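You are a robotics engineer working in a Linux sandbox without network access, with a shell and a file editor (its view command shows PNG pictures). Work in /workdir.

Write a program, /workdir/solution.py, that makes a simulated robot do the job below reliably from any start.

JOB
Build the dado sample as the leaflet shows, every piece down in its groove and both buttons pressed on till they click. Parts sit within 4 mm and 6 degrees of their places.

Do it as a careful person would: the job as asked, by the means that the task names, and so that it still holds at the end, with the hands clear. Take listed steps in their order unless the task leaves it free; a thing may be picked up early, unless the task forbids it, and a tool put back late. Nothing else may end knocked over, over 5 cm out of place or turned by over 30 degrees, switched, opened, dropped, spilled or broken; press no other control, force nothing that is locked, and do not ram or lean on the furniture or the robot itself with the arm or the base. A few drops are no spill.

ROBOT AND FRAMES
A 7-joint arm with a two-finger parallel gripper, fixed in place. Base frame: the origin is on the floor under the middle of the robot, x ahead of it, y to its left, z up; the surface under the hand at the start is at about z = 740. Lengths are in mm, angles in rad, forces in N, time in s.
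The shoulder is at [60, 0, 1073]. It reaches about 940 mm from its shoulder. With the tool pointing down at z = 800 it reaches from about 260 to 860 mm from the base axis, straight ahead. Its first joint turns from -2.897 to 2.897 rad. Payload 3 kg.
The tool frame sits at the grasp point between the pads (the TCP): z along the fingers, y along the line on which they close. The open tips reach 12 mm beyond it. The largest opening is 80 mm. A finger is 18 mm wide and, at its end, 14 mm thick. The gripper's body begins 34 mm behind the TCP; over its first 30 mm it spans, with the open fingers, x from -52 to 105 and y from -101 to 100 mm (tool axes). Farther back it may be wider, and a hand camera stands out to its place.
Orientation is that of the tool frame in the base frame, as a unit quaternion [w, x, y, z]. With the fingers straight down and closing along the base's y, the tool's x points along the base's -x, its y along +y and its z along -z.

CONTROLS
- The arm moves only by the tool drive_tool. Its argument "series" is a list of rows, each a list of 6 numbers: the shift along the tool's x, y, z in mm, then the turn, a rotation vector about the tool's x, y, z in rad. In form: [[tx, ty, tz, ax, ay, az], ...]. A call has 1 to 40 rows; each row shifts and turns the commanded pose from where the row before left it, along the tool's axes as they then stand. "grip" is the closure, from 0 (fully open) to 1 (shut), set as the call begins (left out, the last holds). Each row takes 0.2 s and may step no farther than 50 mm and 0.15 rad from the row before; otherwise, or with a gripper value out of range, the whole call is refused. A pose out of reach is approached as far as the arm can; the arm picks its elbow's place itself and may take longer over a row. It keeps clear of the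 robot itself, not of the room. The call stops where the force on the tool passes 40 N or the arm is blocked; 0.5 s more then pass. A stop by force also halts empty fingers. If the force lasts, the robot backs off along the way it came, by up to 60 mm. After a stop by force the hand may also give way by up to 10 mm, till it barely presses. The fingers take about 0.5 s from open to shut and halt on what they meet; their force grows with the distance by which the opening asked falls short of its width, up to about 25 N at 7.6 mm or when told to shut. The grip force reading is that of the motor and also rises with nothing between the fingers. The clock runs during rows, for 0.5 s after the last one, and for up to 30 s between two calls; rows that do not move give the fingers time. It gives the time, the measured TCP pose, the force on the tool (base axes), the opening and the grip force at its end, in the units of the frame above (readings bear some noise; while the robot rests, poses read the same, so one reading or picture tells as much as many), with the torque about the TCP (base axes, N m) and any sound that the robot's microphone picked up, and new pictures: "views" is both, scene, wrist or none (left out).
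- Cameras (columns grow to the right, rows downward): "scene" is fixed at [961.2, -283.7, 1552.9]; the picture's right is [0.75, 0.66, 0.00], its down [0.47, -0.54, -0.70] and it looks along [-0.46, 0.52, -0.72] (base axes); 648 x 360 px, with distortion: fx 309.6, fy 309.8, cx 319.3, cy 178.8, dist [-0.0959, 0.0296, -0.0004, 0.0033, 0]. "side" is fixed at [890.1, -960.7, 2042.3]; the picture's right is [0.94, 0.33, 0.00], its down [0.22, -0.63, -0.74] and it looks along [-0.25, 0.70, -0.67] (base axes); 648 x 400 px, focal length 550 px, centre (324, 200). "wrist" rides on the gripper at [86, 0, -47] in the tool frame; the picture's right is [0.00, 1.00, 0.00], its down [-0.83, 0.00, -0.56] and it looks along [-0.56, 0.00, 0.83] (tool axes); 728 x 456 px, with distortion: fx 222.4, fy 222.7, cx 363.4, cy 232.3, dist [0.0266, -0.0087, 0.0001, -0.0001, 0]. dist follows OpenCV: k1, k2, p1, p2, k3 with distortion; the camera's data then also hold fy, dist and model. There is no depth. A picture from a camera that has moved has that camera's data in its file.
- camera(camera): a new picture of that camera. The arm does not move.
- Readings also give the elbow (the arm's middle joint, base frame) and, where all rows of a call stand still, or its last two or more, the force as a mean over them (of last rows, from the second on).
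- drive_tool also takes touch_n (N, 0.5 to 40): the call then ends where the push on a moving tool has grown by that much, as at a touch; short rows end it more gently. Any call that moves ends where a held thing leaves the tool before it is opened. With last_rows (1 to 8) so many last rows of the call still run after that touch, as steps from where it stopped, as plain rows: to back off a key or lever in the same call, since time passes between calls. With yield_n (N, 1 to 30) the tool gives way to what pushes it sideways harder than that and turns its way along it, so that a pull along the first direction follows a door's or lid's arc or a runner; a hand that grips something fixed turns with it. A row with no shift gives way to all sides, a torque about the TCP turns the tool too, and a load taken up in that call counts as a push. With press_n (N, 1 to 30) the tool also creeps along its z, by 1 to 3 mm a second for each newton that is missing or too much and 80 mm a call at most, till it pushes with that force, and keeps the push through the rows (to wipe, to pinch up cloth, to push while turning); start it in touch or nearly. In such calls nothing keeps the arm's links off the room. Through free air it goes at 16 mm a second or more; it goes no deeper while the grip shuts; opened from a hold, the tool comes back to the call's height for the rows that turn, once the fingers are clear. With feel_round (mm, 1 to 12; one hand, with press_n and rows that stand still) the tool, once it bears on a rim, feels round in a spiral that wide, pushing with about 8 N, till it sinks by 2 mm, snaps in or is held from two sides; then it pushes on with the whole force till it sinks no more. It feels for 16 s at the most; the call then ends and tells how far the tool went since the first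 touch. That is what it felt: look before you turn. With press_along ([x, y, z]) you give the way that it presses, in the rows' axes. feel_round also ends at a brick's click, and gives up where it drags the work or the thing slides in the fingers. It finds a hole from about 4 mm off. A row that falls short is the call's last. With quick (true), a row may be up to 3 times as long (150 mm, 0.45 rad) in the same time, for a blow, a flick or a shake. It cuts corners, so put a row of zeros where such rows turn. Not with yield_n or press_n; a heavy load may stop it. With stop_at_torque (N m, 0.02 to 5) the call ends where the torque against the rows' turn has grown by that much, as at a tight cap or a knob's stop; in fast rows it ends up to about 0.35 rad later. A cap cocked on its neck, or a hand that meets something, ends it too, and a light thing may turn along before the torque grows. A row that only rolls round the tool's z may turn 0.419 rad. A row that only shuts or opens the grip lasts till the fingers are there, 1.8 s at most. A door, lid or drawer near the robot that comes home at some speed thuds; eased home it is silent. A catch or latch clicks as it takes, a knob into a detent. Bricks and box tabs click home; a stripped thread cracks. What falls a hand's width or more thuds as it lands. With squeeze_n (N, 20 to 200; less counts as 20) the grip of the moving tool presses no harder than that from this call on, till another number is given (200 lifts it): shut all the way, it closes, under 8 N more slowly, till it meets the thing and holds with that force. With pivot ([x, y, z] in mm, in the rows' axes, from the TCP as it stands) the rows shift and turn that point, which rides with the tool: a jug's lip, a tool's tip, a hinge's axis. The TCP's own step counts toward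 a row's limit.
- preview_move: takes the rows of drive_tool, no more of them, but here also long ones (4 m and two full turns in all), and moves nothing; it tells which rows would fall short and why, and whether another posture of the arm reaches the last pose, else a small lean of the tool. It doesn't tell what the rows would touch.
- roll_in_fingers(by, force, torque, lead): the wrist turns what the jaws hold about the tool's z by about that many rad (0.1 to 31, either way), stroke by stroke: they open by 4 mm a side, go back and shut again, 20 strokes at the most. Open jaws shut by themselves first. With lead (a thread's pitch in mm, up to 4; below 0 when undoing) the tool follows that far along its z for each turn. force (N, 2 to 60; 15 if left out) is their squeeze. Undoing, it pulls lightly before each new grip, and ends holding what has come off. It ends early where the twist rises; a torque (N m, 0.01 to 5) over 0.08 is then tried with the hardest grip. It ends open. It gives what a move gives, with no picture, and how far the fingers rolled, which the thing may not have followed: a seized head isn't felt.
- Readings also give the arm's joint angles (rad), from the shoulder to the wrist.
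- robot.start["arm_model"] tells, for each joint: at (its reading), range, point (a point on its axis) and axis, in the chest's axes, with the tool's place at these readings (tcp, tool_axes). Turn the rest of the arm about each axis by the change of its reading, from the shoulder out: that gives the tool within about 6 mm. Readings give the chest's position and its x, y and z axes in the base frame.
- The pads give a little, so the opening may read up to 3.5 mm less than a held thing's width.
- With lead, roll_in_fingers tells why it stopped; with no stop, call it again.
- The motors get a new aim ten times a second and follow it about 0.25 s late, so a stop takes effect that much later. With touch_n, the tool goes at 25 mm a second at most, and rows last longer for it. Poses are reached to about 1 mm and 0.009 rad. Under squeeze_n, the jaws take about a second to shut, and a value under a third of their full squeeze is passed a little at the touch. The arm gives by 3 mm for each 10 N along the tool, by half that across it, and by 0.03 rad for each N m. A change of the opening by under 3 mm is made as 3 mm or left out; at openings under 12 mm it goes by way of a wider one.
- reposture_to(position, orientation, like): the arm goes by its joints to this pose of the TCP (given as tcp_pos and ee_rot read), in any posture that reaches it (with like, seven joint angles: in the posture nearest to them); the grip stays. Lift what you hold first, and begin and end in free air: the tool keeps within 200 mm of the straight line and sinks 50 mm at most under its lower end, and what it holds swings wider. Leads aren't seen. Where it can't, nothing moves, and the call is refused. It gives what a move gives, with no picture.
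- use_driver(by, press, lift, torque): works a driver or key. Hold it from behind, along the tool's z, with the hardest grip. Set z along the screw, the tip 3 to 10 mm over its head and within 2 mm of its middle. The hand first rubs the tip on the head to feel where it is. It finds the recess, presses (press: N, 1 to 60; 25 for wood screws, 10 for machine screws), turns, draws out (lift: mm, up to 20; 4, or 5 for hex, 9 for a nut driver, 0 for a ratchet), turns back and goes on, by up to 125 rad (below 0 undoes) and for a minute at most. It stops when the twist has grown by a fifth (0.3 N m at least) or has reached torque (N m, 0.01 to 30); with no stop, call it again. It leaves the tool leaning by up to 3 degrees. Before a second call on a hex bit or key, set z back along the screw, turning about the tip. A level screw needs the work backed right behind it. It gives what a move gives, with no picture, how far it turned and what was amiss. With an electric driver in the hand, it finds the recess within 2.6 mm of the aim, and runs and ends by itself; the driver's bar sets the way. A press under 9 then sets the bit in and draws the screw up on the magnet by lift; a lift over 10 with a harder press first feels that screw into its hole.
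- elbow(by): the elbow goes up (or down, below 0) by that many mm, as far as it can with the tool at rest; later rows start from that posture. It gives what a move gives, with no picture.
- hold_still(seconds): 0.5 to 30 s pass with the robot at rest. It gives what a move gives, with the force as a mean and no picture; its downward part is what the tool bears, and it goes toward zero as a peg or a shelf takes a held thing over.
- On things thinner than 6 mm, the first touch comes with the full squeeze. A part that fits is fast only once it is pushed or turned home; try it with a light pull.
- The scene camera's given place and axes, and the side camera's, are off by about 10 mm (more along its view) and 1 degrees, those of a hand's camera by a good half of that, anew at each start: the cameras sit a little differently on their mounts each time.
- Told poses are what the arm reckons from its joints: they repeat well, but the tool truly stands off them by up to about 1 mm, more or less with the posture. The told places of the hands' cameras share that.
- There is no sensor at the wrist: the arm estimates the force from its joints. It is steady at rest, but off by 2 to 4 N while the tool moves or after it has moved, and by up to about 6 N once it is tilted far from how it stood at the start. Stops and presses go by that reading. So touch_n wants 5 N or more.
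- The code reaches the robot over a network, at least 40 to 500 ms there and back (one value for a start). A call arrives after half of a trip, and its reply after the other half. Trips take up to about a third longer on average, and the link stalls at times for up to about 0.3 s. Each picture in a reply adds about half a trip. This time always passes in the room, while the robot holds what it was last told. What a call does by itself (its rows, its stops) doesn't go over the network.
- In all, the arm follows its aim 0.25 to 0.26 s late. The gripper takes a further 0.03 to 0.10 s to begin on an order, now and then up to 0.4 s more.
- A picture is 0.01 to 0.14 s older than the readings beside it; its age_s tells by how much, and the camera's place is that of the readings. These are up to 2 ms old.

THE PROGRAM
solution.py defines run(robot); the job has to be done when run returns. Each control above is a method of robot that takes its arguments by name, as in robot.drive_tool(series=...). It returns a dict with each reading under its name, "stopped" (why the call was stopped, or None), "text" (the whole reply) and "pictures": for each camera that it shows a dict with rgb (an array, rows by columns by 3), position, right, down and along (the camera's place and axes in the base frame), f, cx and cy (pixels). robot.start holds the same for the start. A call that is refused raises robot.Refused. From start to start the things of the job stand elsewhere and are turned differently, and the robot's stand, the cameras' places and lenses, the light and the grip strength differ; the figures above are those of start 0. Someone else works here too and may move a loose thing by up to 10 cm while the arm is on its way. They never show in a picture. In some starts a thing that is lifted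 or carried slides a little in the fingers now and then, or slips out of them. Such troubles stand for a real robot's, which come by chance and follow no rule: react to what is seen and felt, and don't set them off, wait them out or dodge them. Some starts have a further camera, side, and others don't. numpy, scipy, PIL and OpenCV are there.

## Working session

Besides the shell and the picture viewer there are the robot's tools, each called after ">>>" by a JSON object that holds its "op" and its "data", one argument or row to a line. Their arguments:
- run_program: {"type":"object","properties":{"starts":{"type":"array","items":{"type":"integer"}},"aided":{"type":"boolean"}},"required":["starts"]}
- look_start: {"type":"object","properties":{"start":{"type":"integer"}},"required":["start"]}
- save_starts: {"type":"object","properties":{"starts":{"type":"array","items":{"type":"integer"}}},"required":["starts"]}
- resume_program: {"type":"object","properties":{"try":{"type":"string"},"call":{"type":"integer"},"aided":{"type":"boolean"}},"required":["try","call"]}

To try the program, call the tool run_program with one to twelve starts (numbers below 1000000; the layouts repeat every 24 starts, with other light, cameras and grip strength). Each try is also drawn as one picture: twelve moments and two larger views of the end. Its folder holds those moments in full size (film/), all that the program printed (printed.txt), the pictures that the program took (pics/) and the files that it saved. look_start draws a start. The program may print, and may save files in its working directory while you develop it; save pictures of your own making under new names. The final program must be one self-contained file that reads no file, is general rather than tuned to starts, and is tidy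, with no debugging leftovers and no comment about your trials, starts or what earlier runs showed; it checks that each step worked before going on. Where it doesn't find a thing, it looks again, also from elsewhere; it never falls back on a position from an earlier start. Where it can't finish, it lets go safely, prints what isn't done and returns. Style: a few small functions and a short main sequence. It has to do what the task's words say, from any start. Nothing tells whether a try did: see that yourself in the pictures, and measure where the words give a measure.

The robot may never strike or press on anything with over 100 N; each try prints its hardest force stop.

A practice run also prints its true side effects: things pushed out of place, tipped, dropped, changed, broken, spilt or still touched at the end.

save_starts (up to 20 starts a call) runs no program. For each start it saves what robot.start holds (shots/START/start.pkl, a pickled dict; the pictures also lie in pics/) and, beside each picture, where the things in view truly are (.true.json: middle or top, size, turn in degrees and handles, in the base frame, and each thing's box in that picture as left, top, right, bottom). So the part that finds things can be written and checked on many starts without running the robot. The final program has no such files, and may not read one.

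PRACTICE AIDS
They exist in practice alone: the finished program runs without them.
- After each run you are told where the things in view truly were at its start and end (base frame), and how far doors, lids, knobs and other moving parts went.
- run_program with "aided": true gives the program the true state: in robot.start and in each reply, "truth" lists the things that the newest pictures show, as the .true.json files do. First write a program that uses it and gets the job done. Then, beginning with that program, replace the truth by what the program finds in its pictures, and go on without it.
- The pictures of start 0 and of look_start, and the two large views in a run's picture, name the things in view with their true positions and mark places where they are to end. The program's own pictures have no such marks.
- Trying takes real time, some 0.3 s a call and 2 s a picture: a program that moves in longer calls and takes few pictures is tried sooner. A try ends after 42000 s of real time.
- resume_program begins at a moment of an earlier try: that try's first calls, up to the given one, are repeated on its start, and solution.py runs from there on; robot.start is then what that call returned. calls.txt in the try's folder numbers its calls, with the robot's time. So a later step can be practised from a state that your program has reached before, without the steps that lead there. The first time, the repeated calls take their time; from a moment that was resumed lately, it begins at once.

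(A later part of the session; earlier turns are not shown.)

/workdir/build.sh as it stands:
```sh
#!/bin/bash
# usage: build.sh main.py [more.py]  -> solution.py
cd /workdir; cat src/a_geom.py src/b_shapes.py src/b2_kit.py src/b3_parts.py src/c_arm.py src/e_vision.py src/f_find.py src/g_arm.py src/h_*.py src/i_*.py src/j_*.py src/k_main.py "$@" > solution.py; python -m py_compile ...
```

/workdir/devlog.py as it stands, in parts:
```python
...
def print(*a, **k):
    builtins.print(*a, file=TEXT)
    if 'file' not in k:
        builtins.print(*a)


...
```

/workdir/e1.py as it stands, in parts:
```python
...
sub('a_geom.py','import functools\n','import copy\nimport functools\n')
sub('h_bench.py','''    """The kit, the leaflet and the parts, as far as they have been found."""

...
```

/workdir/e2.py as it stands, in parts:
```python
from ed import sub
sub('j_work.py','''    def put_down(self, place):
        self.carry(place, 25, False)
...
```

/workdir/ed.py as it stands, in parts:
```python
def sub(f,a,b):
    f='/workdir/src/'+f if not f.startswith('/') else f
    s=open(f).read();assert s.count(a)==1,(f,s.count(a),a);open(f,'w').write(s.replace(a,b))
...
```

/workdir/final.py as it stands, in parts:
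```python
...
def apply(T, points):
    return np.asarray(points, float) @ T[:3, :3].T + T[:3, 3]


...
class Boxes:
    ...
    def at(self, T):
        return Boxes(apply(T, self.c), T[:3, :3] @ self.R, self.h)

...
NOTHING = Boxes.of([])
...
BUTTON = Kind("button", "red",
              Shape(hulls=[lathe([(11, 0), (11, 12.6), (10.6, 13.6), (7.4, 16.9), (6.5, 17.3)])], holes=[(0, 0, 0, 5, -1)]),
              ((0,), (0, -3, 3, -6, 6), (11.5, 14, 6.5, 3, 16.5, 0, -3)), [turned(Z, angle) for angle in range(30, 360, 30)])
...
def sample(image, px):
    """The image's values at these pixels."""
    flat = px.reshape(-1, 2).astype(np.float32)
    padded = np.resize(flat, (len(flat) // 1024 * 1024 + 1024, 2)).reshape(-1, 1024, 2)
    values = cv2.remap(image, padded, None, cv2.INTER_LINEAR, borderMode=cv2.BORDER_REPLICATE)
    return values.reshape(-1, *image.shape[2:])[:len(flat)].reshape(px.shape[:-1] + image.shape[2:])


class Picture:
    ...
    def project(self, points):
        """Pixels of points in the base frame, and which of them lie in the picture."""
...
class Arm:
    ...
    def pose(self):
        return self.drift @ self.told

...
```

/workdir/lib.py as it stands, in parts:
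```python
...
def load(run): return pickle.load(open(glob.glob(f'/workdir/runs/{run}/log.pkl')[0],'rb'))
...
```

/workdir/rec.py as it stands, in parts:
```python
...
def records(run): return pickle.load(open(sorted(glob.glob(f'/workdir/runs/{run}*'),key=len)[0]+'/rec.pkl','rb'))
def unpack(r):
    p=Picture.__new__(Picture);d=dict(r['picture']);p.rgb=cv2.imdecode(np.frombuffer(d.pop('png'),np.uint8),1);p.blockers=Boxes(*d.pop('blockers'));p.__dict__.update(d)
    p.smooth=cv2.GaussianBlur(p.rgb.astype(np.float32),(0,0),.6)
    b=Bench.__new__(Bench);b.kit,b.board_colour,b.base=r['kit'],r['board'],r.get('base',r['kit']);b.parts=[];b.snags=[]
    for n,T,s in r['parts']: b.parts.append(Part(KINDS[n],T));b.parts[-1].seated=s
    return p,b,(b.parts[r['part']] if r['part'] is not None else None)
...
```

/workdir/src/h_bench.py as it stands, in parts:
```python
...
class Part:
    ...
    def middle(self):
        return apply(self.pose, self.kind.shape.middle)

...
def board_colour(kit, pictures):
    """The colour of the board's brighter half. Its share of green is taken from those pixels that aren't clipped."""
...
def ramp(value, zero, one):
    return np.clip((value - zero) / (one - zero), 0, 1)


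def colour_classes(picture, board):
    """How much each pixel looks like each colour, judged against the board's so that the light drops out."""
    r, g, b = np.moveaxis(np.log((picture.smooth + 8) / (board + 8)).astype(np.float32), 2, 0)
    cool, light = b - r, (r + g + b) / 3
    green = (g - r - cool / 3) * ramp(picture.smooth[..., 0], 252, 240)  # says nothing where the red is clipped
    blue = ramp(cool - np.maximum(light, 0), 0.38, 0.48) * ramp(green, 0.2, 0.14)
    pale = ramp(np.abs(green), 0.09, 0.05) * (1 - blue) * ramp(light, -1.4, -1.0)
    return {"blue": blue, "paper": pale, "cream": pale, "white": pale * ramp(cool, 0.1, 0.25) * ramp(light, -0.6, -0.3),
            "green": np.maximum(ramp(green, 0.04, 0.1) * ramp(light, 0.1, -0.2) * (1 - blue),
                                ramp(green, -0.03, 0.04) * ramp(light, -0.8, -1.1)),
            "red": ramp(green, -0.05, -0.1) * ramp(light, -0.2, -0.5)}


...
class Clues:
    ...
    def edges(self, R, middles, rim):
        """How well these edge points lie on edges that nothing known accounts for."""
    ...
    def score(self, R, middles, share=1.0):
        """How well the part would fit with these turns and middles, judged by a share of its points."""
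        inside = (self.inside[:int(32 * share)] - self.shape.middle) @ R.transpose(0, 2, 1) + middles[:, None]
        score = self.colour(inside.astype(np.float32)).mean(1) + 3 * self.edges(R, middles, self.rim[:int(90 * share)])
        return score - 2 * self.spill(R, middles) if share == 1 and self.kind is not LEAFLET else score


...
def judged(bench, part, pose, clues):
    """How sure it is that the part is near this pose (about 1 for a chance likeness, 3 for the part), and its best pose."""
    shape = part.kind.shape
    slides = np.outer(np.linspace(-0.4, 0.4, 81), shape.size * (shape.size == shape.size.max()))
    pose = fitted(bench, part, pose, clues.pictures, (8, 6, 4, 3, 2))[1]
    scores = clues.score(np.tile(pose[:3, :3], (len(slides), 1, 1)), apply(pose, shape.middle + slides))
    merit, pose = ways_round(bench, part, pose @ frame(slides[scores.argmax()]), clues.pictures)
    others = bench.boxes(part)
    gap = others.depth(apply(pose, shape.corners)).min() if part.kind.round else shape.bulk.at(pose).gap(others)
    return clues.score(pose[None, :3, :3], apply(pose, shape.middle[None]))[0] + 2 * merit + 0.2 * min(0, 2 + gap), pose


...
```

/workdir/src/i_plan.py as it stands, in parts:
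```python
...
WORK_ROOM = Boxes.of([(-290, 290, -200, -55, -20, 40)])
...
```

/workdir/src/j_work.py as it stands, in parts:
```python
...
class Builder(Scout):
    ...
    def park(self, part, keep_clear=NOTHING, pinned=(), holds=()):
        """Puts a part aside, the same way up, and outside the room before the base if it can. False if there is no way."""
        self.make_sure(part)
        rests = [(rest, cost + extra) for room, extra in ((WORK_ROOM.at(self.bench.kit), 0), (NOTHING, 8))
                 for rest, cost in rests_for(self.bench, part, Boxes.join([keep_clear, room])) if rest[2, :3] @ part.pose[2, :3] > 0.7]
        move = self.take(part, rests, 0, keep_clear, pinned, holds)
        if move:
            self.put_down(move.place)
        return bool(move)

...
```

```bash
cd /workdir; cat mkres.py; echo ----; head -c 1500 resume.py | cut -c1-300; echo; echo ----; cat tmain.py; ls shots | tr '\n' ' '; echo; sed -n 226,240p runs/040_start63/log.txt | cut -c1-200; grep -n "" runs/040_start63/calls.txt | awk 'NR<4' | cut -c1-200; python - <<'E'
from rec import *
R=records('040_start63')
for n in range(112,126): print(n,R[n]['tag'],R[n]['t'],R[n]['n'],R[n]['held'])
R=records('040_start61')
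for n in range(94,99): print(n,R[n]['tag'],R[n]['t'],R[n]['n'],R[n]['held'])
E
```

```text
# mkres.py RUN N [stepindex] -> resume.py ; prints the call to resume from. Record N must be taken with an empty hand.
from rec import *
import base64
run,n=sys.argv[1],int(sys.argv[2]);r=dict(records(run)[n]);r.pop('picture')
d=glob.glob(f'/workdir/runs/{run}*')[0];s=int(d.split('start')[1].split('_')[0])
st=pickle.load(open(f'/workdir/shots/{s}/start.pkl','rb'))
for k in list(st['pictures']):
    if k!='wrist': del st['pictures'][k]
st['pictures']['wrist'].pop('rgb');st.pop('truth',None)
if r['tag']=='after': a,T,_=r['parts'][r['part']];r['parts'][r['part']]=(a,T,True)
call=r.get('n') or [int(l.split()[0]) for l in open(d+'/calls.txt') if float(l.split()[1])<=r['t']+0.05][-1]
open('resume.py','w').write(f'''

import base64
def begin(robot):
    r, st = pickle.loads(base64.b64decode({base64.b64encode(pickle.dumps((r,st)))!r}))
    now, robot.start, robot.n = robot.start, st, {call}
    B = Builder.__new__(Builder); B.arm = Arm(robot); B.held = B.gripped = B.grasp = None
    B.arm.mount, B.arm.drift = r['mount'], r['drift']
    B.arm.reply = robot.hold_still(seconds=0.5)
    b = B.bench = Bench.__new__(Bench); b.kit, b.board_colour, b.base, b.parts = r['kit'], r['board'], r['base'], []
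    K = {{k.name: k for k in (LEAFLET, CHAIR_RAIL, SKIRTING, TOP_RAIL, SHOE, POST, PLINTH, BUTTON, BEADBOARD)}}
    for n, T, s in r['parts']:
        b.parts.append(Part(K[n], T)); b.parts[-1].seated = s
    return B
''')
print('resume_program try',os.path.basename(d),'call',call,'seated',sum(p[2] for p in r['parts']))
----


import base64
def begin(robot):
    r, st = pickle.loads(base64.b64decode(b'gASV+xkAAAAAAAB9lCiMA3RhZ5SMBmxvY2F0ZZSMBHBhcnSUSw2MA2tpdJSMFm51bXB5Ll9jb3JlLm11bHRpYXJyYXmUjAxfcmVjb25zdHJ1Y3SUk5SMBW51bXB5lIwHbmRhcnJheZSTlEsAhZRDAWKUh5RSlChLAUsESwSGlGgIjAVkdHlwZZSTlIwCZjiUiYiHlFKUKEsDjAE8lE5OTkr/////Sv////9LAHSUYolDgEbA8LTZpuY/83/HxGCa

----


class Spy:
    def __init__(self, robot):
        self.robot, self.start, self.Refused, self.n = robot, robot.start, robot.Refused, 0

    def __getattr__(self, name):
        def call(**k):
            self.n += 1
            r = getattr(self.robot, name)(**k)
            if name != 'camera':
                rows = np.array(k.get('series', [[0] * 6]))
                CALLS.append('%d %.1f %s %d %s %s q %s at %s F %s w %.1f %s' % (
                    self.n, r['t'], name[:5], len(rows), np.round(rows.sum(0)[:3], 1), {a: b for a, b in k.items() if a in ('touch_n', 'grip', 'press_n')},
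                    ' '.join('%.2f' % a for a in r['joint angles']), r['tcp_pos'], r['ft_force'], r['gripper_width'], (r['stopped'] or '')[:70]))
                if r['stopped'] and 'touch_n' not in k and len(STOPS) < 4:
                    STOPS.append(self.n)
                    self.robot.camera(camera='scene')
                    self.n += 1
                r.pop('stops so far', 0)
                if {a for a in r if 'in row' not in a} - KEYS:
                    CALLS.append('   keys %s' % {a: r[a] for a in set(r) - KEYS if a not in ('pictures', 'text') and KEYS})
                    KEYS.update(set(r) - {'sound', 'sounds', 'heard'})
            return r
        return call


CALLS, STOPS, KEYS = [], [], set()


real_run = run


def run(robot):
    try:
        if 'begin' not in globals():
            return real_run(Spy(robot))
        builder = begin(Spy(robot))
        done = sum(p.seated for p in builder.bench.parts)
        for part in builder.bench.parts * (not done):
            builder.fetch(part)
        for step in STEPS[done:done + globals().get('LIMIT', 99)]:
            builder.fit(*step)
        print('RESULT done')
    finally:
        SAVE()
        open('calls.log', 'w').write('\n'.join(CALLS))
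0 1 10 11 12 13 14 15 16 17 18 19 2 20 21 22 23 24 25 28 3 35 4 46 48 5 6 7 8 9 
1977 1516    down top r [-0.1 0.9 -0.1|-7 -1 -6] None 32.0
1979 1517    grip top r [-0.0 0.8 -0.2|-7 -1 -6] 23.5 42.9
Trying again: the held thing left the tool; the commanded pose is now the measured one
2000 1541 #116 locate top r 2.2 @(2,-94,26) tilt 0 yaw -180 moved 12.1
2007 1548    base  0.32 [-0.3 0.0 0.0|0 -0 0]
2011 1552    base  0.34 [-0.5 -0.0 0.0|0 -0 -1]
2029 1571 #119 locate top r 2.1 @(2,-94,27) tilt 0 yaw -180 moved 0.5
2030 1571    plan top r []
2044 1594    shove  0 [-30.2 -30.6   0. ] [43.8 0.7 -0.9|-8 -2 -0] None
2063 1614 #122 locate top r 2.0 @(2,-103,14) tilt 0 yaw -1 moved 28.6
2064 1614    plan top r []
Trying again: there is no way to take the top rail
2072 1629    base  0.32 [-0.1 0.0 0.0|0 -0 1]
2076 1632    base  0.35 [-0.5 0.0 0.0|0 -0 -0]
2097 1650 #125 locate top r 2.0 @(1,-103,14) tilt 0 yaw -1 moved 0.8
1:1 1.1 s drive_tool
2:2 2.2 s drive_tool
3:3 4.2 s reposture_to
112 after 1501.2 985 None
113 hover 1509.4 991 None
114 locate 1540.6 1017 None
115 locate 1540.6 1017 None
116 locate 1540.6 1017 None
117 locate 1570.6 1042 None
118 locate 1570.6 1042 None
119 locate 1570.6 1042 None
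120 locate 1613.6 1069 None
121 locate 1613.6 1069 None
122 locate 1613.6 1069 None
123 locate 1650.3 1096 None
124 locate 1650.3 1096 None
125 locate 1650.3 1096 None
94 held 1184.6 784 11
95 after 1196.2 793 None
96 locate 1214.6 809 None
97 locate 1214.6 809 None
98 locate 1214.6 809 None
```

>>> {"op": "save_starts", "data": {
  "starts": [63,61,59]
}}

```text
shots/63: start.pkl, pics/000_scene.true.json, pics/000_wrist.true.json, pics/000_side.true.json
shots/61: start.pkl, pics/000_scene.true.json, pics/000_wrist.true.json, pics/000_side.true.json
shots/59: start.pkl, pics/000_scene.true.json, pics/000_wrist.true.json, pics/000_side.true.json
```

```bash
cd /workdir; export OMP_NUM_THREADS=1; sed -i "s/r\['base'\], \[\]$/r['base'], []; b.snags = []/" mkres.py; python mkres.py 040_start63 122; echo "LIMIT = 1" >> resume.py; tail -8 resume.py | cut -c1-200; ./build.sh devlog.py resume.py tmain.py; python -c "import ast;ast.parse(open('solution.py').read())"
```

```text
resume_program try 040_start63 call 1069 seated 14
    B.arm.mount, B.arm.drift = r['mount'], r['drift']
    B.arm.reply = robot.hold_still(seconds=0.5)
    b = B.bench = Bench.__new__(Bench); b.kit, b.board_colour, b.base, b.parts = r['kit'], r['board'], r['base'], []; b.snags = []
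    K = {k.name: k for k in (LEAFLET, CHAIR_RAIL, SKIRTING, TOP_RAIL, SHOE, POST, PLINTH, BUTTON, BEADBOARD)}
    for n, T, s in r['parts']:
        b.parts.append(Part(K[n], T)); b.parts[-1].seated = s
    return B
LIMIT = 1
```

>>> {"op": "resume_program", "data": {
  "try": "040_start63",
  "call": 1069
}}

```text
start 63: the program ran to its end; ended at 1823 s after 144 calls; force stops 0; side effects: none; picture: runs/042_start63/film.png
truly, at the start (base frame, mm): beadboard middle [286.0, 520.0, 813.0], turned -45.0 degrees; beadboard middle [329.0, 562.0, 813.0], turned -45.0 degrees; beadboard middle [371.0, 604.0, 813.0], turned -45.0 degrees; beadboard middle [414.0, 647.0, 813.0], turned -45.0 degrees; fluted post middle [213.0, 701.0, 829.0], turned -108.0 degrees; plinth block middle [497.0, 660.0, 783.0], turned 170.0 degrees; beadboard middle [661.0, 145.0, 813.0], turned -45.0 degrees; beadboard middle [704.0, 187.0, 813.0], turned -45.0 degrees; beadboard middle [746.0, 230.0, 813.0], turned -45.0 degrees; beadboard middle [788.0, 272.0, 813.0], turned -45.0 degrees; fluted post middle [891.0, 100.0, 829.0], turned 33.0 degrees; plinth block middle [941.0, 163.0, 771.0], turned -4.0 degrees; skirting board middle [550.0, 409.0, 776.0], turned -45.0 degrees; shoe moulding middle [519.0, 377.0, 761.0], turned -45.0 degrees; grooved top rail middle [485.0, 344.0, 766.0], turned -45.0 degrees; chair rail middle [443.0, 302.0, 761.0], turned -45.0 degrees
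truly, at the end (base frame, mm): beadboard middle [678.0, 411.0, 831.0], turned -46.0 degrees; beadboard middle [551.0, 538.0, 831.0], turned -45.0 degrees; beadboard middle [627.0, 463.0, 831.0], turned -45.0 degrees; beadboard middle [526.0, 563.0, 831.0], turned -45.0 degrees; fluted post middle [505.0, 584.0, 849.0], turned -45.0 degrees; plinth block middle [485.0, 565.0, 803.0], turned 135.0 degrees; beadboard middle [704.0, 384.0, 831.0], turned -45.0 degrees; beadboard middle [576.0, 513.0, 831.0], turned -45.0 degrees; beadboard middle [652.0, 437.0, 831.0], turned -45.0 degrees; beadboard middle [601.0, 488.0, 831.0], turned -45.0 degrees; fluted post middle [725.0, 364.0, 849.0], turned -45.0 degrees; plinth block middle [706.0, 345.0, 803.0], turned 135.0 degrees; skirting board middle [604.0, 462.0, 796.0], turned -45.0 degrees; shoe moulding middle [592.0, 449.0, 786.0], turned -45.0 degrees; grooved top rail middle [615.0, 474.0, 896.0], turned 135.0 degrees; chair rail middle [443.0, 302.0, 761.0], turned -45.0 degrees
RESULT done
```

```bash
cd /workdir; cut -c1-230 runs/042_start63/log.txt; ls runs | tail -3; pgrep -f t90.py; cat o1.txt o2.txt
```

```text
1255 1615    plan top r []
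1275 1635 #2 locate top r 1.9 @(2,-103,14) tilt 0 yaw -1 moved 0.5
1276 1635    plan top r []
1277 1635    plan top r lean 12/12 gap 3.5/4.9 at [55.  1. 24.] w30 @(-460,-164,2) tilt 0 yaw 90
1285 1656 #3 hover top r 0.45 0.34 [-0.2 -0.1 0.0|-0 0 0]
1287 1661    down top r [-0.1 -0.2 0.6|1 -1 -1] None 50.1
1288 1662    grip top r [0.1 -0.1 0.7|0 -3 1] 24.1 42.7
1301 1679 #4 held top r 0.33 [5.1 -0.7 -4.7|-0 10 -1] 0.11/0.20/0.12 0.06/0.03/0.04 0.40/0.48/0.33 4.0 [5.1 -0.7 -4.7|-0 10 -1] base 0.00 [-0.0 -0.0 0.0|0 0 -0] [0.6 0.4 0.2|-2 0 -1]
1308 1689    floor top r [0.1 0.2 2.8|8 0 -4] True
1323 1714 #7 locate top r 3.1 @(-455,-170,2) tilt 0 yaw -90 moved 8.4
1323 1714    plan top r []
1332 1738    shove  0 [-14.1  14.2   0. ] [20.0 -0.1 1.2|8 3 -1] None
1341 1755 #10 locate top r 2.3 @(-467,-170,2) tilt 0 yaw -91 moved 4.2
1342 1755    plan top r lean 0/0 gap 4.6/6.0 at [55.  0. 24.] w24 @(-0,-0,144) tilt 0 yaw 180
1345 1764 #11 hover top r 0.69 0.61 [-0.1 0.8 -0.1|-0 -0 9]
1347 1770    down top r [-0.2 0.3 0.3|4 3 3] None 31.7
1348 1771    grip top r [-0.1 0.2 0.3|2 4 3] 23.5 43.0
1354 1780 #12 held top r 0.41 [0.2 -0.0 0.3|0 1 -0] 0.44/0.53/0.41 0.41/0.48/0.38 0.45/0.55/0.42 1.0 [0.1 -0.0 0.5|-0 4 -0] base 0.02 [0.0 -0.0 0.0|0 0 0] [-0.1 -0.1 -0.1|-1 1 -0]
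1360 1790 #13 held top r 0.41 [0.0 0.0 0.0|0 1 0] 0.45/0.54/0.41 0.36/0.36/0.33 0.44/0.53/0.40 0.6 [-0.2 0.0 0.1|0 3 0] base 0.03 [0.0 -0.0 -0.0|0 -0 -0] [-0.1 0.0 -0.0|1 -0 0]
1360 1790    peck top r 28 [0. 0.] [-0.1 -0.2 30.6|-3 -4 2] -> [0.2 -0.5 19.0|-1 -4 2] 19.6 False
1362 1792 #14 held top r 0.43 [-0.0 -0.0 -0.0|0 -0 0] 0.45/0.56/0.43 0.39/0.48/0.37 0.45/0.56/0.42 0.9 [-0.1 -0.0 0.1|0 1 0] base 0.03 [0.0 -0.0 0.0|0 0 0] [-0.0 -0.1 -0.1|-2 -1 1]
1376 1812 #15 held top r 0.41 [-0.0 0.0 0.0|0 -2 0] 0.46/0.51/0.41 0.43/0.44/0.36 0.46/0.55/0.41 0.7 [8.9 0.0 0.1|-0 2 0] base 0.12 [0.0 0.0 -0.0|0 -0 0] [-0.1 0.1 -0.1|-0 -2 1]
1376 1812    peck top r 14 [0. 0.] [-0.3 -0.2 16.3|-3 -4 2] -> [0.1 -0.2 -0.1|2 6 -1] 0.6 True
1385 1823 #16 after top r 0 0.65 [-0.0 -0.1 -0.2|-7 1 1] 0.65 0.22 0.22 0.15 base 0.36 [-0.3 0.2 0.0|-0 -0 1]
RESULT done
040_start65
040_start66
042_start63
```

```bash
cd /workdir; export OMP_NUM_THREADS=1; python - <<'E'
from ed import sub
sub('j_work.py','''((WORK_ROOM.at(self.bench.kit), 0), (NOTHING, 8))''','''((WORK_ROOM.at(self.bench.kit), 0), (NOTHING, 0 if holds else 8))''')
E
cat > t93.py <<'E'
from lib import *
D=sum((pickle.load(open(f'cache/buttons{k}.pkl','rb')) for k in (0,1)),[])
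print(len(D))
def fmt(r): return '%.1f@%s c%.2f e%.2f sp%.2f sh%.2f g%.0f v%.1f'%(r['s'],r['at'].round().astype(int),r['col'],r['edge'],r['spill'],r['shown'],r['gap'],r['views'])
for d in D:
    rows=sorted(d['rows'],key=lambda r:-r['s']);best=rows[0]
    other=[r for r in rows if np.linalg.norm(r['at']-best['at'])>25]
    if best['s']<2.3 or other and best['s']-other[0]['s']<1.0 or np.linalg.norm(best['at']-d['logged'])>6:
        print(d['run'].replace('_start','_'),d['n'],d['k'],'*' if np.linalg.norm(best['at']-d['logged'])>6 else ' ',fmt(best),'||',other and fmt(other[0]))
E
python t93.py
```

```text
225
030_11 194 3   2.1@[-264 -201   27] c0.35 e0.44 sp0.01 sh0.26 g-1 v3.0 || 0.8@[-205  -36   15] c-0.84 e0.50 sp0.00 sh0.11 g4 v1.6
030_11 199 3   1.9@[-263 -202   26] c0.45 e0.36 sp0.02 sh0.24 g-1 v3.0 || -0.4@[-120 -259   11] c-0.73 e0.00 sp0.00 sh0.14 g-0 v1.1
030_13 109 3   2.0@[-264 -142   26] c0.44 e0.36 sp0.02 sh0.28 g-1 v3.0 || 0.1@[-200   15    2] c-0.91 e0.56 sp0.00 sh0.09 g-6 v1.1
030_13 114 3 * 1.8@[ 261 -202   26] c0.27 e0.33 sp0.01 sh0.32 g1 v3.0 || -0.1@[263 -95  34] c-0.41 e0.04 sp0.00 sh0.12 g2 v2.4
030_13 117 3   1.8@[ 261 -200   25] c0.42 e0.32 sp0.05 sh0.27 g-2 v3.0 || -0.1@[ 269 -143   16] c-0.40 e0.16 sp0.00 sh0.17 g-5 v2.2
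030_13 120 3   1.1@[-434   -7    6] c-0.85 e0.60 sp0.00 sh0.09 g-2 v1.7 || 0.6@[-616  132   -9] c-0.88 e0.41 sp0.00 sh0.19 g-1 v2.7
030_13 123 3 * 2.1@[ 262 -200   27] c0.39 e0.31 sp0.01 sh0.46 g-0 v3.0 || 0.5@[ 396 -274    8] c-0.71 e0.33 sp0.00 sh0.14 g-0 v1.0
030_13 128 3 * 0.9@[-609   60    7] c-1.00 e0.56 sp0.00 sh0.13 g8 v3.0 || -0.4@[-617  193   -9] c-0.95 e0.13 sp0.00 sh0.13 g-1 v2.8
030_13 131 3 * 1.5@[ 262 -200   26] c0.44 e0.19 sp0.03 sh0.32 g-2 v3.0 || 1.3@[ 359 -311    0] c-0.75 e0.64 sp0.00 sh0.12 g0 v1.2
030_13 134 3   0.5@[-614  -16   -2] c-0.80 e0.34 sp0.00 sh0.16 g-0 v1.0 || 0.4@[-447   34   -6] c-1.00 e0.64 sp0.00 sh0.10 g-5 v2.6
030_13 137 3   1.8@[ 261 -202   26] c0.55 e0.27 sp0.01 sh0.24 g-1 v3.0 || -0.4@[ 406 -256    9] c-0.72 e0.04 sp0.00 sh0.11 g-0 v1.0
030_13 142 3 * -0.3@[-616  178   -1] c-0.98 e0.14 sp0.00 sh0.11 g0 v3.0 || -0.5@[-613   -8   -3] c-0.91 e0.03 sp0.00 sh0.19 g-0 v2.0
030_13 145 3 * 2.2@[ 262 -200   26] c0.44 e0.34 sp0.03 sh0.47 g0 v3.0 || 0.2@[ 159 -329   -1] c-0.90 e0.25 sp0.00 sh0.17 g1 v2.0
030_13 148 3   1.7@[ 261 -200   26] c0.36 e0.24 sp0.01 sh0.36 g-1 v3.0 || 0.0@[145 -72   4] c-0.78 e0.45 sp0.00 sh0.16 g-6 v0.8
030_13 153 3   2.7@[ -11 -155    9] c0.55 e0.45 sp0.00 sh0.41 g-0 v3.0 || 2.1@[-103  -44   48] c-0.82 e0.83 sp0.00 sh0.23 g-1 v1.4
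030_16 195 3   2.3@[ 254 -322   -1] c0.54 e0.30 sp0.00 sh0.54 g-0 v3.0 || -0.7@[ 401 -321    3] c-0.90 e0.00 sp0.00 sh0.15 g3 v2.0
030_19 161 3   2.5@[  -4 -206    9] c0.49 e0.39 sp0.00 sh0.40 g-0 v3.0 || 1.6@[-15 -43  48] c-0.72 e0.68 sp0.00 sh0.14 g-0 v1.0
032_12 174 3   2.7@[ 175 -163    9] c0.49 e0.48 sp0.00 sh0.38 g-0 v3.0 || 2.1@[ 66 -54  34] c-0.85 e0.81 sp0.00 sh0.32 g-2 v1.9
032_17 139 3   1.8@[-267 -141   27] c0.34 e0.35 sp0.00 sh0.24 g-1 v3.0 || -0.1@[-202   10    9] c-0.79 e0.14 sp0.00 sh0.11 g-0 v1.4
032_35 27 3   3.1@[304 181  -3] c0.14 e0.59 sp0.00 sh0.61 g-0 v3.0 || 2.4@[285 248 111] c-0.09 e0.76 sp0.07 sh0.25 g112 v3.0
032_35 125 3   2.1@[-263 -202   27] c0.39 e0.40 sp0.00 sh0.28 g-1 v3.0 || -0.4@[-125 -258   11] c-0.71 e0.00 sp0.00 sh0.17 g-0 v1.0
032_35 130 3   2.2@[  -2 -157   11] c0.26 e0.42 sp0.00 sh0.36 g-0 v3.0 || 1.1@[-115  -42   47] c-0.82 e0.48 sp0.00 sh0.30 g-2 v0.8
032_35 135 3   1.9@[-266 -203   27] c0.39 e0.36 sp0.02 sh0.26 g1 v3.0 || -0.3@[-113 -258   11] c-0.71 e0.01 sp0.00 sh0.19 g-0 v1.0
032_35 140 3   2.1@[  -3 -155   11] c0.44 e0.36 sp0.00 sh0.31 g-0 v3.0 || 1.4@[-29 -44  48] c-0.99 e0.68 sp0.00 sh0.22 g0 v2.9
032_35 145 3   2.2@[-107  -44   48] c-0.81 e0.84 sp0.00 sh0.30 g0 v1.2 || 2.2@[   8 -160    9] c0.25 e0.43 sp0.00 sh0.30 g-0 v3.0
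032_35 151 3   2.3@[   8 -160    9] c0.30 e0.44 sp0.00 sh0.32 g-0 v3.0 || -0.7@[107 -41  46] c-0.85 e0.17 sp0.00 sh0.28 g-6 v1.4
032_35 163 3   3.2@[304 181  -3] c0.34 e0.56 sp0.00 sh0.61 g-0 v3.0 || 2.3@[271 214 129] c-0.31 e0.74 sp0.04 sh0.29 g130 v2.2
032_35 173 3   3.2@[304 181  -3] c0.29 e0.57 sp0.00 sh0.60 g-0 v3.0 || 2.2@[267 203 136] c-0.30 e0.71 sp0.02 sh0.29 g130 v2.0
038_38 116 3   2.0@[ 391 -194    9] c-0.02 e0.40 sp0.00 sh0.39 g0 v3.0 || 0.7@[ 365 -209   32] c-0.63 e0.42 sp0.01 sh0.07 g21 v3.0
039_39 118 3   1.8@[217 -85   9] c-0.08 e0.38 sp0.05 sh0.44 g-0 v2.9 || 0.2@[ 206 -113   34] c-0.31 e0.12 sp0.03 sh0.12 g19 v3.0
039_70 189 3   2.5@[-197 -177    9] c0.43 e0.42 sp0.00 sh0.38 g0 v3.0 || 1.6@[-107  -46   48] c-0.71 e0.65 sp0.00 sh0.19 g0 v1.0
040_49 9 3   2.2@[297  82  -3] c0.35 e0.31 sp0.00 sh0.46 g-0 v3.0 || 1.4@[353 187 115] c-0.26 e0.47 sp0.07 sh0.23 g112 v1.0
040_65 107 3   1.7@[ 266 -201   28] c0.27 e0.35 sp0.01 sh0.24 g0 v3.0 || -0.8@[ 187 -327   -3] c-0.89 e-0.04 sp0.00 sh0.10 g-0 v2.0
040_65 129 3   2.0@[   7 -159   11] c0.51 e0.29 sp0.00 sh0.32 g-0 v3.0 || 0.5@[-146  -82   12] c-0.71 e0.35 sp0.00 sh0.12 g1 v1.0
040_65 134 3   2.2@[   7 -158    8] c0.26 e0.43 sp0.00 sh0.31 g-0 v3.0 || 0.3@[  15 -337   14] c0.13 e-0.03 sp0.00 sh0.14 g15 v1.0
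030_17 9 3   2.8@[128  97  -3] c-0.06 e0.59 sp0.00 sh0.53 g0 v3.0 || 1.9@[194 264 132] c-0.61 e0.72 sp0.00 sh0.19 g135 v1.1
032_29 179 3   2.2@[ 112 -312   -3] c0.52 e0.30 sp0.00 sh0.36 g0 v3.0 || -0.5@[ -39 -319   -2] c-0.71 e0.00 sp0.00 sh0.16 g-1 v1.0
032_40 9 3   2.2@[ 254 -322   -1] c0.46 e0.25 sp0.00 sh0.50 g-0 v3.0 || -0.5@[ 259 -150   29] c-0.77 e0.00 sp0.00 sh0.17 g-2 v0.8
032_47 96 3   2.7@[-177 -146    9] c0.42 e0.43 sp0.00 sh0.47 g-0 v3.0 || 1.8@[-73 -46  49] c-0.71 e0.71 sp0.00 sh0.23 g2 v1.0
038_37 122 3   2.2@[ 267 -200   28] c0.43 e0.34 sp0.01 sh0.41 g0 v3.0 || 0.1@[ 329 -258    6] c-1.00 e0.53 sp0.00 sh0.11 g-5 v2.6
038_37 127 3   2.0@[-268 -202   26] c0.44 e0.39 sp0.01 sh0.26 g-2 v2.9 || -0.2@[-295  -84   25] c-0.99 e0.25 sp0.00 sh0.14 g-3 v3.0
038_37 132 3   2.0@[  -8 -159   11] c0.47 e0.34 sp0.00 sh0.27 g0 v3.0 || 0.4@[   2 -341    5] c0.14 e0.01 sp0.00 sh0.13 g10 v1.0
038_37 137 3   1.6@[ 266 -200   27] c0.26 e0.29 sp0.02 sh0.29 g-1 v3.0 || -0.3@[ 257 -212   49] c-0.55 e0.01 sp0.01 sh0.15 g17 v3.0
038_37 141 3 * 1.8@[ 270 -199   19] c0.34 e0.38 sp0.01 sh0.24 g-3 v2.8 || 0.7@[ 259 -213   50] c-0.48 e0.32 sp0.01 sh0.12 g20 v3.0
038_37 146 3 * 2.1@[102 -61  38] c-0.85 e0.86 sp0.00 sh0.22 g-1 v2.0 || 2.0@[  -9 -159    9] c0.33 e0.36 sp0.00 sh0.30 g-0 v3.0
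039_41 157 3   2.8@[-478 -220   -3] c0.43 e0.56 sp0.00 sh0.35 g-0 v3.0 || 1.8@[-325 -220   13] c-0.71 e0.78 sp0.00 sh0.15 g2 v1.0
039_41 162 3   1.9@[-263 -203   27] c0.54 e0.32 sp0.02 sh0.27 g1 v3.0 || -0.4@[-104 -258   19] c-0.71 e0.00 sp0.00 sh0.17 g8 v1.0
039_41 167 3   2.3@[  -8 -154   11] c0.65 e0.34 sp0.00 sh0.30 g0 v3.0 || -0.3@[-110  -43   47] c-0.74 e0.12 sp0.00 sh0.25 g-4 v1.2
039_41 172 3   2.3@[   8 -159    9] c0.49 e0.42 sp0.00 sh0.29 g-0 v3.0 || 1.7@[-93 -56  56] c-0.73 e0.70 sp0.00 sh0.18 g9 v1.1
039_58 130 3   2.1@[ 186 -264    9] c0.58 e0.25 sp0.00 sh0.40 g0 v3.0 || -0.0@[ 279 -218    1] c-0.99 e0.55 sp0.00 sh0.26 g-8 v0.3
039_64 9 3   2.1@[ 254 -323   -1] c0.48 e0.25 sp0.00 sh0.43 g0 v3.0 || -0.6@[ 260 -152   31] c-0.77 e-0.01 sp0.00 sh0.16 g-2 v0.8
039_64 147 3   2.2@[  -9 -156    9] c0.40 e0.44 sp0.00 sh0.25 g-0 v3.0 || 0.6@[ 21 -52  36] c-0.90 e0.39 sp0.00 sh0.17 g-2 v2.0
040_59 148 3   2.0@[-263 -202   26] c0.45 e0.35 sp0.00 sh0.28 g-1 v3.0 || -0.2@[-292  -84    9] c-0.96 e0.50 sp0.00 sh0.21 g-8 v0.8
040_59 153 3 * 1.8@[   2 -346    8] c0.14 e0.47 sp0.00 sh0.18 g15 v1.0 || 1.8@[  -4 -154   11] c0.66 e0.23 sp0.00 sh0.20 g0 v3.0
040_59 159 3 * 1.9@[  -6 -155    9] c0.39 e0.40 sp0.00 sh0.15 g-0 v3.0 || 0.3@[   9 -331    6] c0.14 e-0.02 sp0.00 sh0.14 g8 v1.0
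040_59 165 3 * 1.8@[  -6 -154   11] c0.59 e0.27 sp0.00 sh0.22 g-0 v3.0 || 1.5@[  27 -117   72] c-0.86 e0.70 sp0.00 sh0.20 g48 v2.4
040_59 168 3   2.0@[  -5 -154   11] c0.63 e0.25 sp0.00 sh0.31 g-0 v3.0 || -0.6@[101 -28 184] c-0.80 e-0.02 sp0.00 sh0.16 g-2 v1.4
040_59 171 3 * 1.7@[  -5 -153    9] c0.42 e0.31 sp0.00 sh0.16 g0 v3.0 || 1.1@[153 -65  19] c-0.73 e0.55 sp0.00 sh0.12 g-1 v1.2
040_59 177 3 * 2.0@[  -5 -154    9] c0.44 e0.37 sp0.00 sh0.20 g-0 v3.0 || 1.5@[-128  -85   13] c-0.79 e0.65 sp0.00 sh0.18 g-2 v0.9
040_59 180 3   2.1@[  -5 -154   11] c0.63 e0.29 sp0.00 sh0.32 g-0 v3.0 || 1.4@[102 -36 183] c-0.76 e0.60 sp0.00 sh0.18 g4 v1.2
040_59 183 3 * 1.6@[  -5 -155   11] c0.62 e0.19 sp0.00 sh0.18 g0 v3.0 || 0.4@[  13 -326   18] c0.14 e0.01 sp0.00 sh0.15 g19 v1.0
040_59 186 3   2.2@[  -5 -154   11] c0.43 e0.35 sp0.00 sh0.34 g0 v3.0 || -0.6@[146 113 149] c-0.72 e0.01 sp0.00 sh0.10 g83 v1.4
040_59 189 3 * 1.9@[  -5 -153    9] c0.50 e0.35 sp0.00 sh0.19 g-0 v3.0 || 0.6@[   0 -333   14] c0.14 e0.13 sp0.00 sh0.08 g15 v1.0
040_59 192 3 * 1.9@[ 84 -42  46] c-1.00 e0.85 sp0.00 sh0.28 g-3 v2.7 || 1.8@[  -3 -154   11] c0.65 e0.28 sp0.00 sh0.15 g-0 v2.7
040_59 195 3   2.2@[  -7 -154   11] c0.34 e0.42 sp0.00 sh0.32 g-0 v2.0 || 1.1@[ -43 -152   27] c0.16 e0.26 sp0.00 sh0.13 g13 v2.1
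040_59 198 3 * 2.4@[  -5 -154   11] c0.71 e0.37 sp0.00 sh0.29 g0 v3.0 || 2.1@[ 69 -61  38] c-0.77 e0.83 sp0.00 sh0.21 g-1 v1.8
040_59 219 3 * 1.7@[ 269 -142   24] c0.42 e0.30 sp0.03 sh0.27 g-2 v3.0 || -0.2@[ 153 -109   75] c-0.67 e0.08 sp0.00 sh0.17 g42 v1.0
040_59 222 3 * 1.8@[ 267 -139   26] c0.25 e0.34 sp0.00 sh0.31 g-0 v3.0 || 0.4@[146  19 185] c-0.27 e0.14 sp0.00 sh0.16 g0 v1.0
040_59 225 3 * 1.1@[-51 -33 183] c-0.91 e0.60 sp0.00 sh0.11 g3 v2.0 || 0.7@[-21 -78  48] c-1.00 e0.50 sp0.00 sh0.11 g13 v3.0
040_59 228 3 * 2.3@[284 278 132] c-0.36 e0.75 sp0.01 sh0.29 g131 v3.0 || 2.1@[306 222 156] c-0.46 e0.73 sp0.02 sh0.28 g150 v3.0
040_59 231 3 * 1.6@[240 286 126] c-0.53 e0.63 sp0.03 sh0.21 g125 v3.0 || 1.5@[313 288  82] c-0.62 e0.60 sp0.02 sh0.26 g80 v3.0
040_59 234 3   2.3@[267 218 140] c-0.30 e0.76 sp0.00 sh0.22 g141 v3.0 || 2.2@[314 293  87] c-0.42 e0.78 sp0.08 sh0.31 g88 v3.0
040_59 237 3 * 1.5@[240 238 141] c-0.56 e0.61 sp0.01 sh0.19 g142 v3.0 || 1.2@[297 252 126] c-0.75 e0.54 sp0.06 sh0.29 g124 v3.0
040_59 240 3 * 1.7@[259 239 135] c-0.45 e0.65 sp0.02 sh0.19 g136 v3.0 || 1.6@[262 303 104] c-0.56 e0.68 sp0.06 sh0.19 g102 v3.0
040_59 243 3   1.9@[279 276 117] c-0.41 e0.63 sp0.02 sh0.30 g118 v3.0 || 1.8@[239 277  94] c-0.85 e0.74 sp0.00 sh0.27 g92 v3.0
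040_59 246 3 * 1.7@[251 257 135] c-0.49 e0.66 sp0.04 sh0.21 g136 v3.0 || 1.7@[248 220 156] c-0.60 e0.63 sp0.01 sh0.29 g149 v3.0
040_59 249 3 * 1.7@[275 255 129] c-0.52 e0.63 sp0.03 sh0.23 g130 v3.0 || 0.5@[260 234 145] c-0.55 e0.21 sp0.03 sh0.33 g143 v3.0
040_59 252 3 * 1.6@[256 229 143] c-0.55 e0.64 sp0.02 sh0.19 g143 v3.0 || 1.5@[256 213 170] c-0.74 e0.67 sp0.04 sh0.22 g156 v3.0
040_59 255 3 * 1.6@[303 292  79] c-0.62 e0.65 sp0.02 sh0.22 g77 v3.0 || 1.5@[266 262 129] c-0.66 e0.62 sp0.04 sh0.29 g130 v3.0
```

```bash
cd /workdir; export OMP_NUM_THREADS=1; cat > t94.py <<'E'
from rec import *
D=sum((pickle.load(open(f'cache/buttons{k}.pkl','rb')) for k in (0,1)),[])
last=None;rows=[]
for d in D[::2]:
    r=max(d['rows'],key=lambda r:r['s']+2*min(0,r['col']+.1)-.1*np.clip(r['gap']-4,0,12))
    if r['s']<1.6 or r['col']<-.2: continue
    if d['run']!=last:
        last=d['run'];R=records(last);S=[x for x in R if x['tag']=='survey'];S=[x for x in S if x['t']==S[0]['t']]
        colour=board_colour(S[0]['kit'],[unpack(x)[0] for x in S])
    ps=[unpack(R[k])[0] for k in range(d['n']-d['k']+1,d['n']+1)];_,b,part=unpack(R[d['n']]);T=b.kit@r['T']
    rng=np.random.default_rng(0);pts=apply(T,BUTTON.shape.middle+rng.uniform(-5,5,(100,3)))
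    a=rng.uniform(0,7,200);ring=apply(T,BUTTON.shape.middle)+np.c_[np.cos(a),np.sin(a),0*a]*24-8*Z
    v=[]
    for P in (pts,ring):
        c=np.concatenate([sample(p.smooth,px[seen]) for p in ps for px,seen in [p.project(P)]])
        rr,g,bb=np.log((c+8)/(colour+8)).T;v.append((g-rr-(bb-rr)/3,(rr+g+bb)/3,bb-rr))
    print(d['run'],d['n'],'c%.2f'%r['col'],'green',np.percentile(v[0][0],(10,50,90)),'light',np.percentile(v[0][1],(10,50,90)),'cool %.2f'%np.median(v[0][2]),'ring green',np.percentile(v[1][0],(10,50)),'z%.0f'%r['at'][2])
E
python t94.py | awk 'NR%3==0'
```

```text
030_start11 189 c0.67 green [-0.16 -0.14 -0.08] light [-2.88 -1.56 -0.74] cool -0.16 ring green [0.07 0.09] z-3
030_start13 109 c0.44 green [-0.17 -0.13 -0.1 ] light [-1.81 -1.42 -0.97] cool -0.29 ring green [-0.05 -0.04] z26
030_start13 137 c0.55 green [-0.16 -0.14 -0.12] light [-1.51 -1.24 -0.84] cool -0.28 ring green [-0.06 -0.04] z26
030_start16 195 c0.54 green [-0.15 -0.12 -0.08] light [-1.37 -1.19 -0.54] cool -0.06 ring green [-0.04  0.08] z-1
030_start19 161 c0.49 green [-0.15 -0.12 -0.09] light [-1.6  -1.47 -0.41] cool -0.16 ring green [-0.01  0.01] z9
032_start17 129 c0.44 green [-0.14 -0.12 -0.09] light [-1.69 -0.89 -0.32] cool -0.18 ring green [0.01 0.02] z8
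032_start27 106 c0.56 green [-0.15 -0.12 -0.09] light [-1.41 -1.13 -0.45] cool -0.09 ring green [-0.03  0.  ] z9
032_start35 125 c0.39 green [-0.15 -0.11 -0.08] light [-1.71 -1.44 -0.94] cool -0.19 ring green [-0.05 -0.03] z27
032_start35 151 c0.30 green [-0.13 -0.11 -0.09] light [-1.39 -1.2  -0.8 ] cool -0.05 ring green [0.   0.01] z9
032_start35 183 c0.29 green [-0.14 -0.12 -0.1 ] light [-1.07 -0.53 -0.26] cool -0.03 ring green [0.05 0.08] z-3
038_start28 71 c0.41 green [-0.13 -0.12 -0.09] light [-0.96 -0.7  -0.39] cool -0.06 ring green [0.08 0.1 ] z-3
038_start38 111 c0.57 green [-0.14 -0.11 -0.07] light [-1.16 -0.8  -0.42] cool -0.05 ring green [0.01 0.09] z-3
039_start39 113 c0.55 green [-0.15 -0.13 -0.08] light [-1.3  -0.82 -0.5 ] cool -0.14 ring green [0.   0.01] z9
039_start51 145 c0.49 green [-0.14 -0.12 -0.1 ] light [-1.35 -1.14 -0.36] cool -0.13 ring green [-0.03  0.  ] z9
039_start70 189 c0.43 green [-0.15 -0.12 -0.09] light [-1.73 -1.56 -0.75] cool -0.15 ring green [-0.    0.01] z9
040_start54 159 c0.58 green [-0.16 -0.14 -0.09] light [-1.36 -0.77 -0.37] cool -0.28 ring green [0.   0.02] z9
040_start62 114 c0.72 green [-0.15 -0.12 -0.08] light [-1.27 -0.78 -0.42] cool -0.08 ring green [0.01 0.08] z-2
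040_start65 129 c0.51 green [-0.13 -0.11 -0.08] light [-1.7  -1.25 -1.04] cool -0.07 ring green [0.01 0.02] z11
030_start1 121 c0.41 green [-0.15 -0.12 -0.09] light [-1.8  -0.87 -0.38] cool -0.20 ring green [-0.04  0.01] z8
030_start20 135 c0.69 green [-0.15 -0.13 -0.11] light [-1.41 -1.11 -0.4 ] cool -0.14 ring green [0.07 0.09] z-3
032_start26 135 c0.54 green [-0.14 -0.12 -0.1 ] light [-1.42 -1.18 -0.45] cool -0.10 ring green [0.01 0.02] z9
032_start40 111 c0.72 green [-0.17 -0.15 -0.11] light [-1.19 -0.63 -0.32] cool -0.20 ring green [-0.02 -0.  ] z9
038_start25 114 c0.54 green [-0.14 -0.12 -0.09] light [-1.32 -1.19 -0.68] cool -0.16 ring green [-0.01  0.  ] z9
038_start37 112 c0.48 green [-0.15 -0.12 -0.08] light [-1.46 -1.12 -0.59] cool -0.11 ring green [-0.03  0.01] z9
038_start37 141 c0.34 green [-0.15 -0.12 -0.07] light [-1.74 -1.45 -0.41] cool -0.17 ring green [-0.06 -0.04] z19
038_start45 131 c0.64 green [-0.14 -0.12 -0.1 ] light [-1.44 -1.17 -0.42] cool -0.11 ring green [0.   0.02] z8
039_start41 172 c0.49 green [-0.14 -0.12 -0.1 ] light [-1.63 -1.37 -0.97] cool -0.15 ring green [-0.01  0.01] z9
039_start53 105 c0.46 green [-0.13 -0.11 -0.09] light [-1.47 -1.27 -0.83] cool -0.08 ring green [0.01 0.01] z8
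039_start64 147 c0.40 green [-0.13 -0.11 -0.08] light [-1.67 -1.34 -0.98] cool -0.14 ring green [0.01 0.01] z9
040_start55 100 c0.53 green [-0.15 -0.12 -0.07] light [-1.18 -0.81 -0.37] cool -0.05 ring green [-0.    0.01] z9
040_start59 148 c0.45 green [-0.16 -0.14 -0.11] light [-1.58 -1.49 -0.75] cool -0.34 ring green [-0.06 -0.04] z26
040_start59 168 c0.63 green [-0.14 -0.12 -0.1 ] light [-1.41 -1.32 -1.09] cool -0.28 ring green [-0.01  0.  ] z11
040_start59 186 c0.43 green [-0.14 -0.12 -0.1 ] light [-1.36 -1.29 -1.12] cool -0.30 ring green [-0.  0.] z11
040_start59 204 c0.55 green [-0.16 -0.14 -0.11] light [-1.47 -1.23 -0.72] cool -0.39 ring green [-0.01  0.01] z10
040_start66 106 c0.51 green [-0.14 -0.11 -0.06] light [-1.14 -0.77 -0.38] cool -0.03 ring green [0.   0.01] z9
```

```bash
cd /workdir; export OMP_NUM_THREADS=1; cat t67.py | head -40; python - <<'E'
from ed import sub
sub('h_bench.py','''"red": ramp(green, -0.05, -0.1)''','''"red": ramp(green, -0.04, -0.09)''')
sub('h_bench.py','''        score = self.colour(inside.astype(np.float32)).mean(1) + 3 * self.edges(R, middles, self.rim[:int(90 * share)])
''','''        colour = self.colour(inside.astype(np.float32)).mean(1)
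        score = colour + 3 * self.edges(R, middles, self.rim[:int(90 * share)])
        score += 2 * self.kind.round * np.minimum(colour + 0.1, 0)  # a rim seen from the side fits any straight edge
''')
sub('h_bench.py','''    return clues.score(pose[None, :3, :3], apply(pose, shape.middle[None]))[0] + 2 * merit + 0.2 * min(0, 2 + gap), pose
''','''    sunk, afloat = max(0, -2 - gap), np.clip(gap - 6, 0, 10)
    return clues.score(pose[None, :3, :3], apply(pose, shape.middle[None]))[0] + 2 * merit - 0.2 * sunk - 0.1 * afloat, pose
''')
E
cp cache/buttons0.pkl cache/buttons0_old.pkl; cp cache/buttons1.pkl cache/buttons1_old.pkl
(timeout 3000 python t90.py 0 > o1.txt 2>&1 &) ; (timeout 3000 python t90.py 1 > o2.txt 2>&1 &)
```

```text
# in_hand regression
from rec import *
import collections
rng=np.random.default_rng(1);st=collections.defaultdict(lambda:np.zeros(3,int))
for run in sys.argv[1:]:
    R=records(run)
    for k,r in enumerate(R):
        if r['tag']!='held' or R[k-1]['tag']=='held': continue
        p,b,part=unpack(r);T=part.pose.copy();key=part.kind.name[:4]
        def off(pose): return np.linalg.norm(apply(pose,part.kind.shape.corners)-apply(T,part.kind.shape.corners),axis=1).max()
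        m,pose=in_hand(b,part,p,.8)
        if m==0: continue
        st[key][0]+=1
        if off(pose)>1.5 and m>.22: print('  ',run[4:],k,key,'%.2f moved %.1f'%(m,off(pose)),b.note);st[key][1]+=1;T=pose
        part.pose=shifted(p.tool@frame((rng.normal(0,.5),0,0),rng.normal(0,.01)*Y)@inv(p.tool)@T,rng.uniform(3,14)*Z)
        m,pose=in_hand(b,part,p,.8)
        st[key][2]+=off(pose)>2
print({k:v.tolist() for k,v in st.items()})
```

```bash
cd /workdir; while pgrep -f t90.py >/dev/null; do sleep 10; done; cat o1.txt o2.txt
```

```text
Still running in the background as job /tmp/bash_jobs.1000/c6b5bb28b721 (pid 19586).
```

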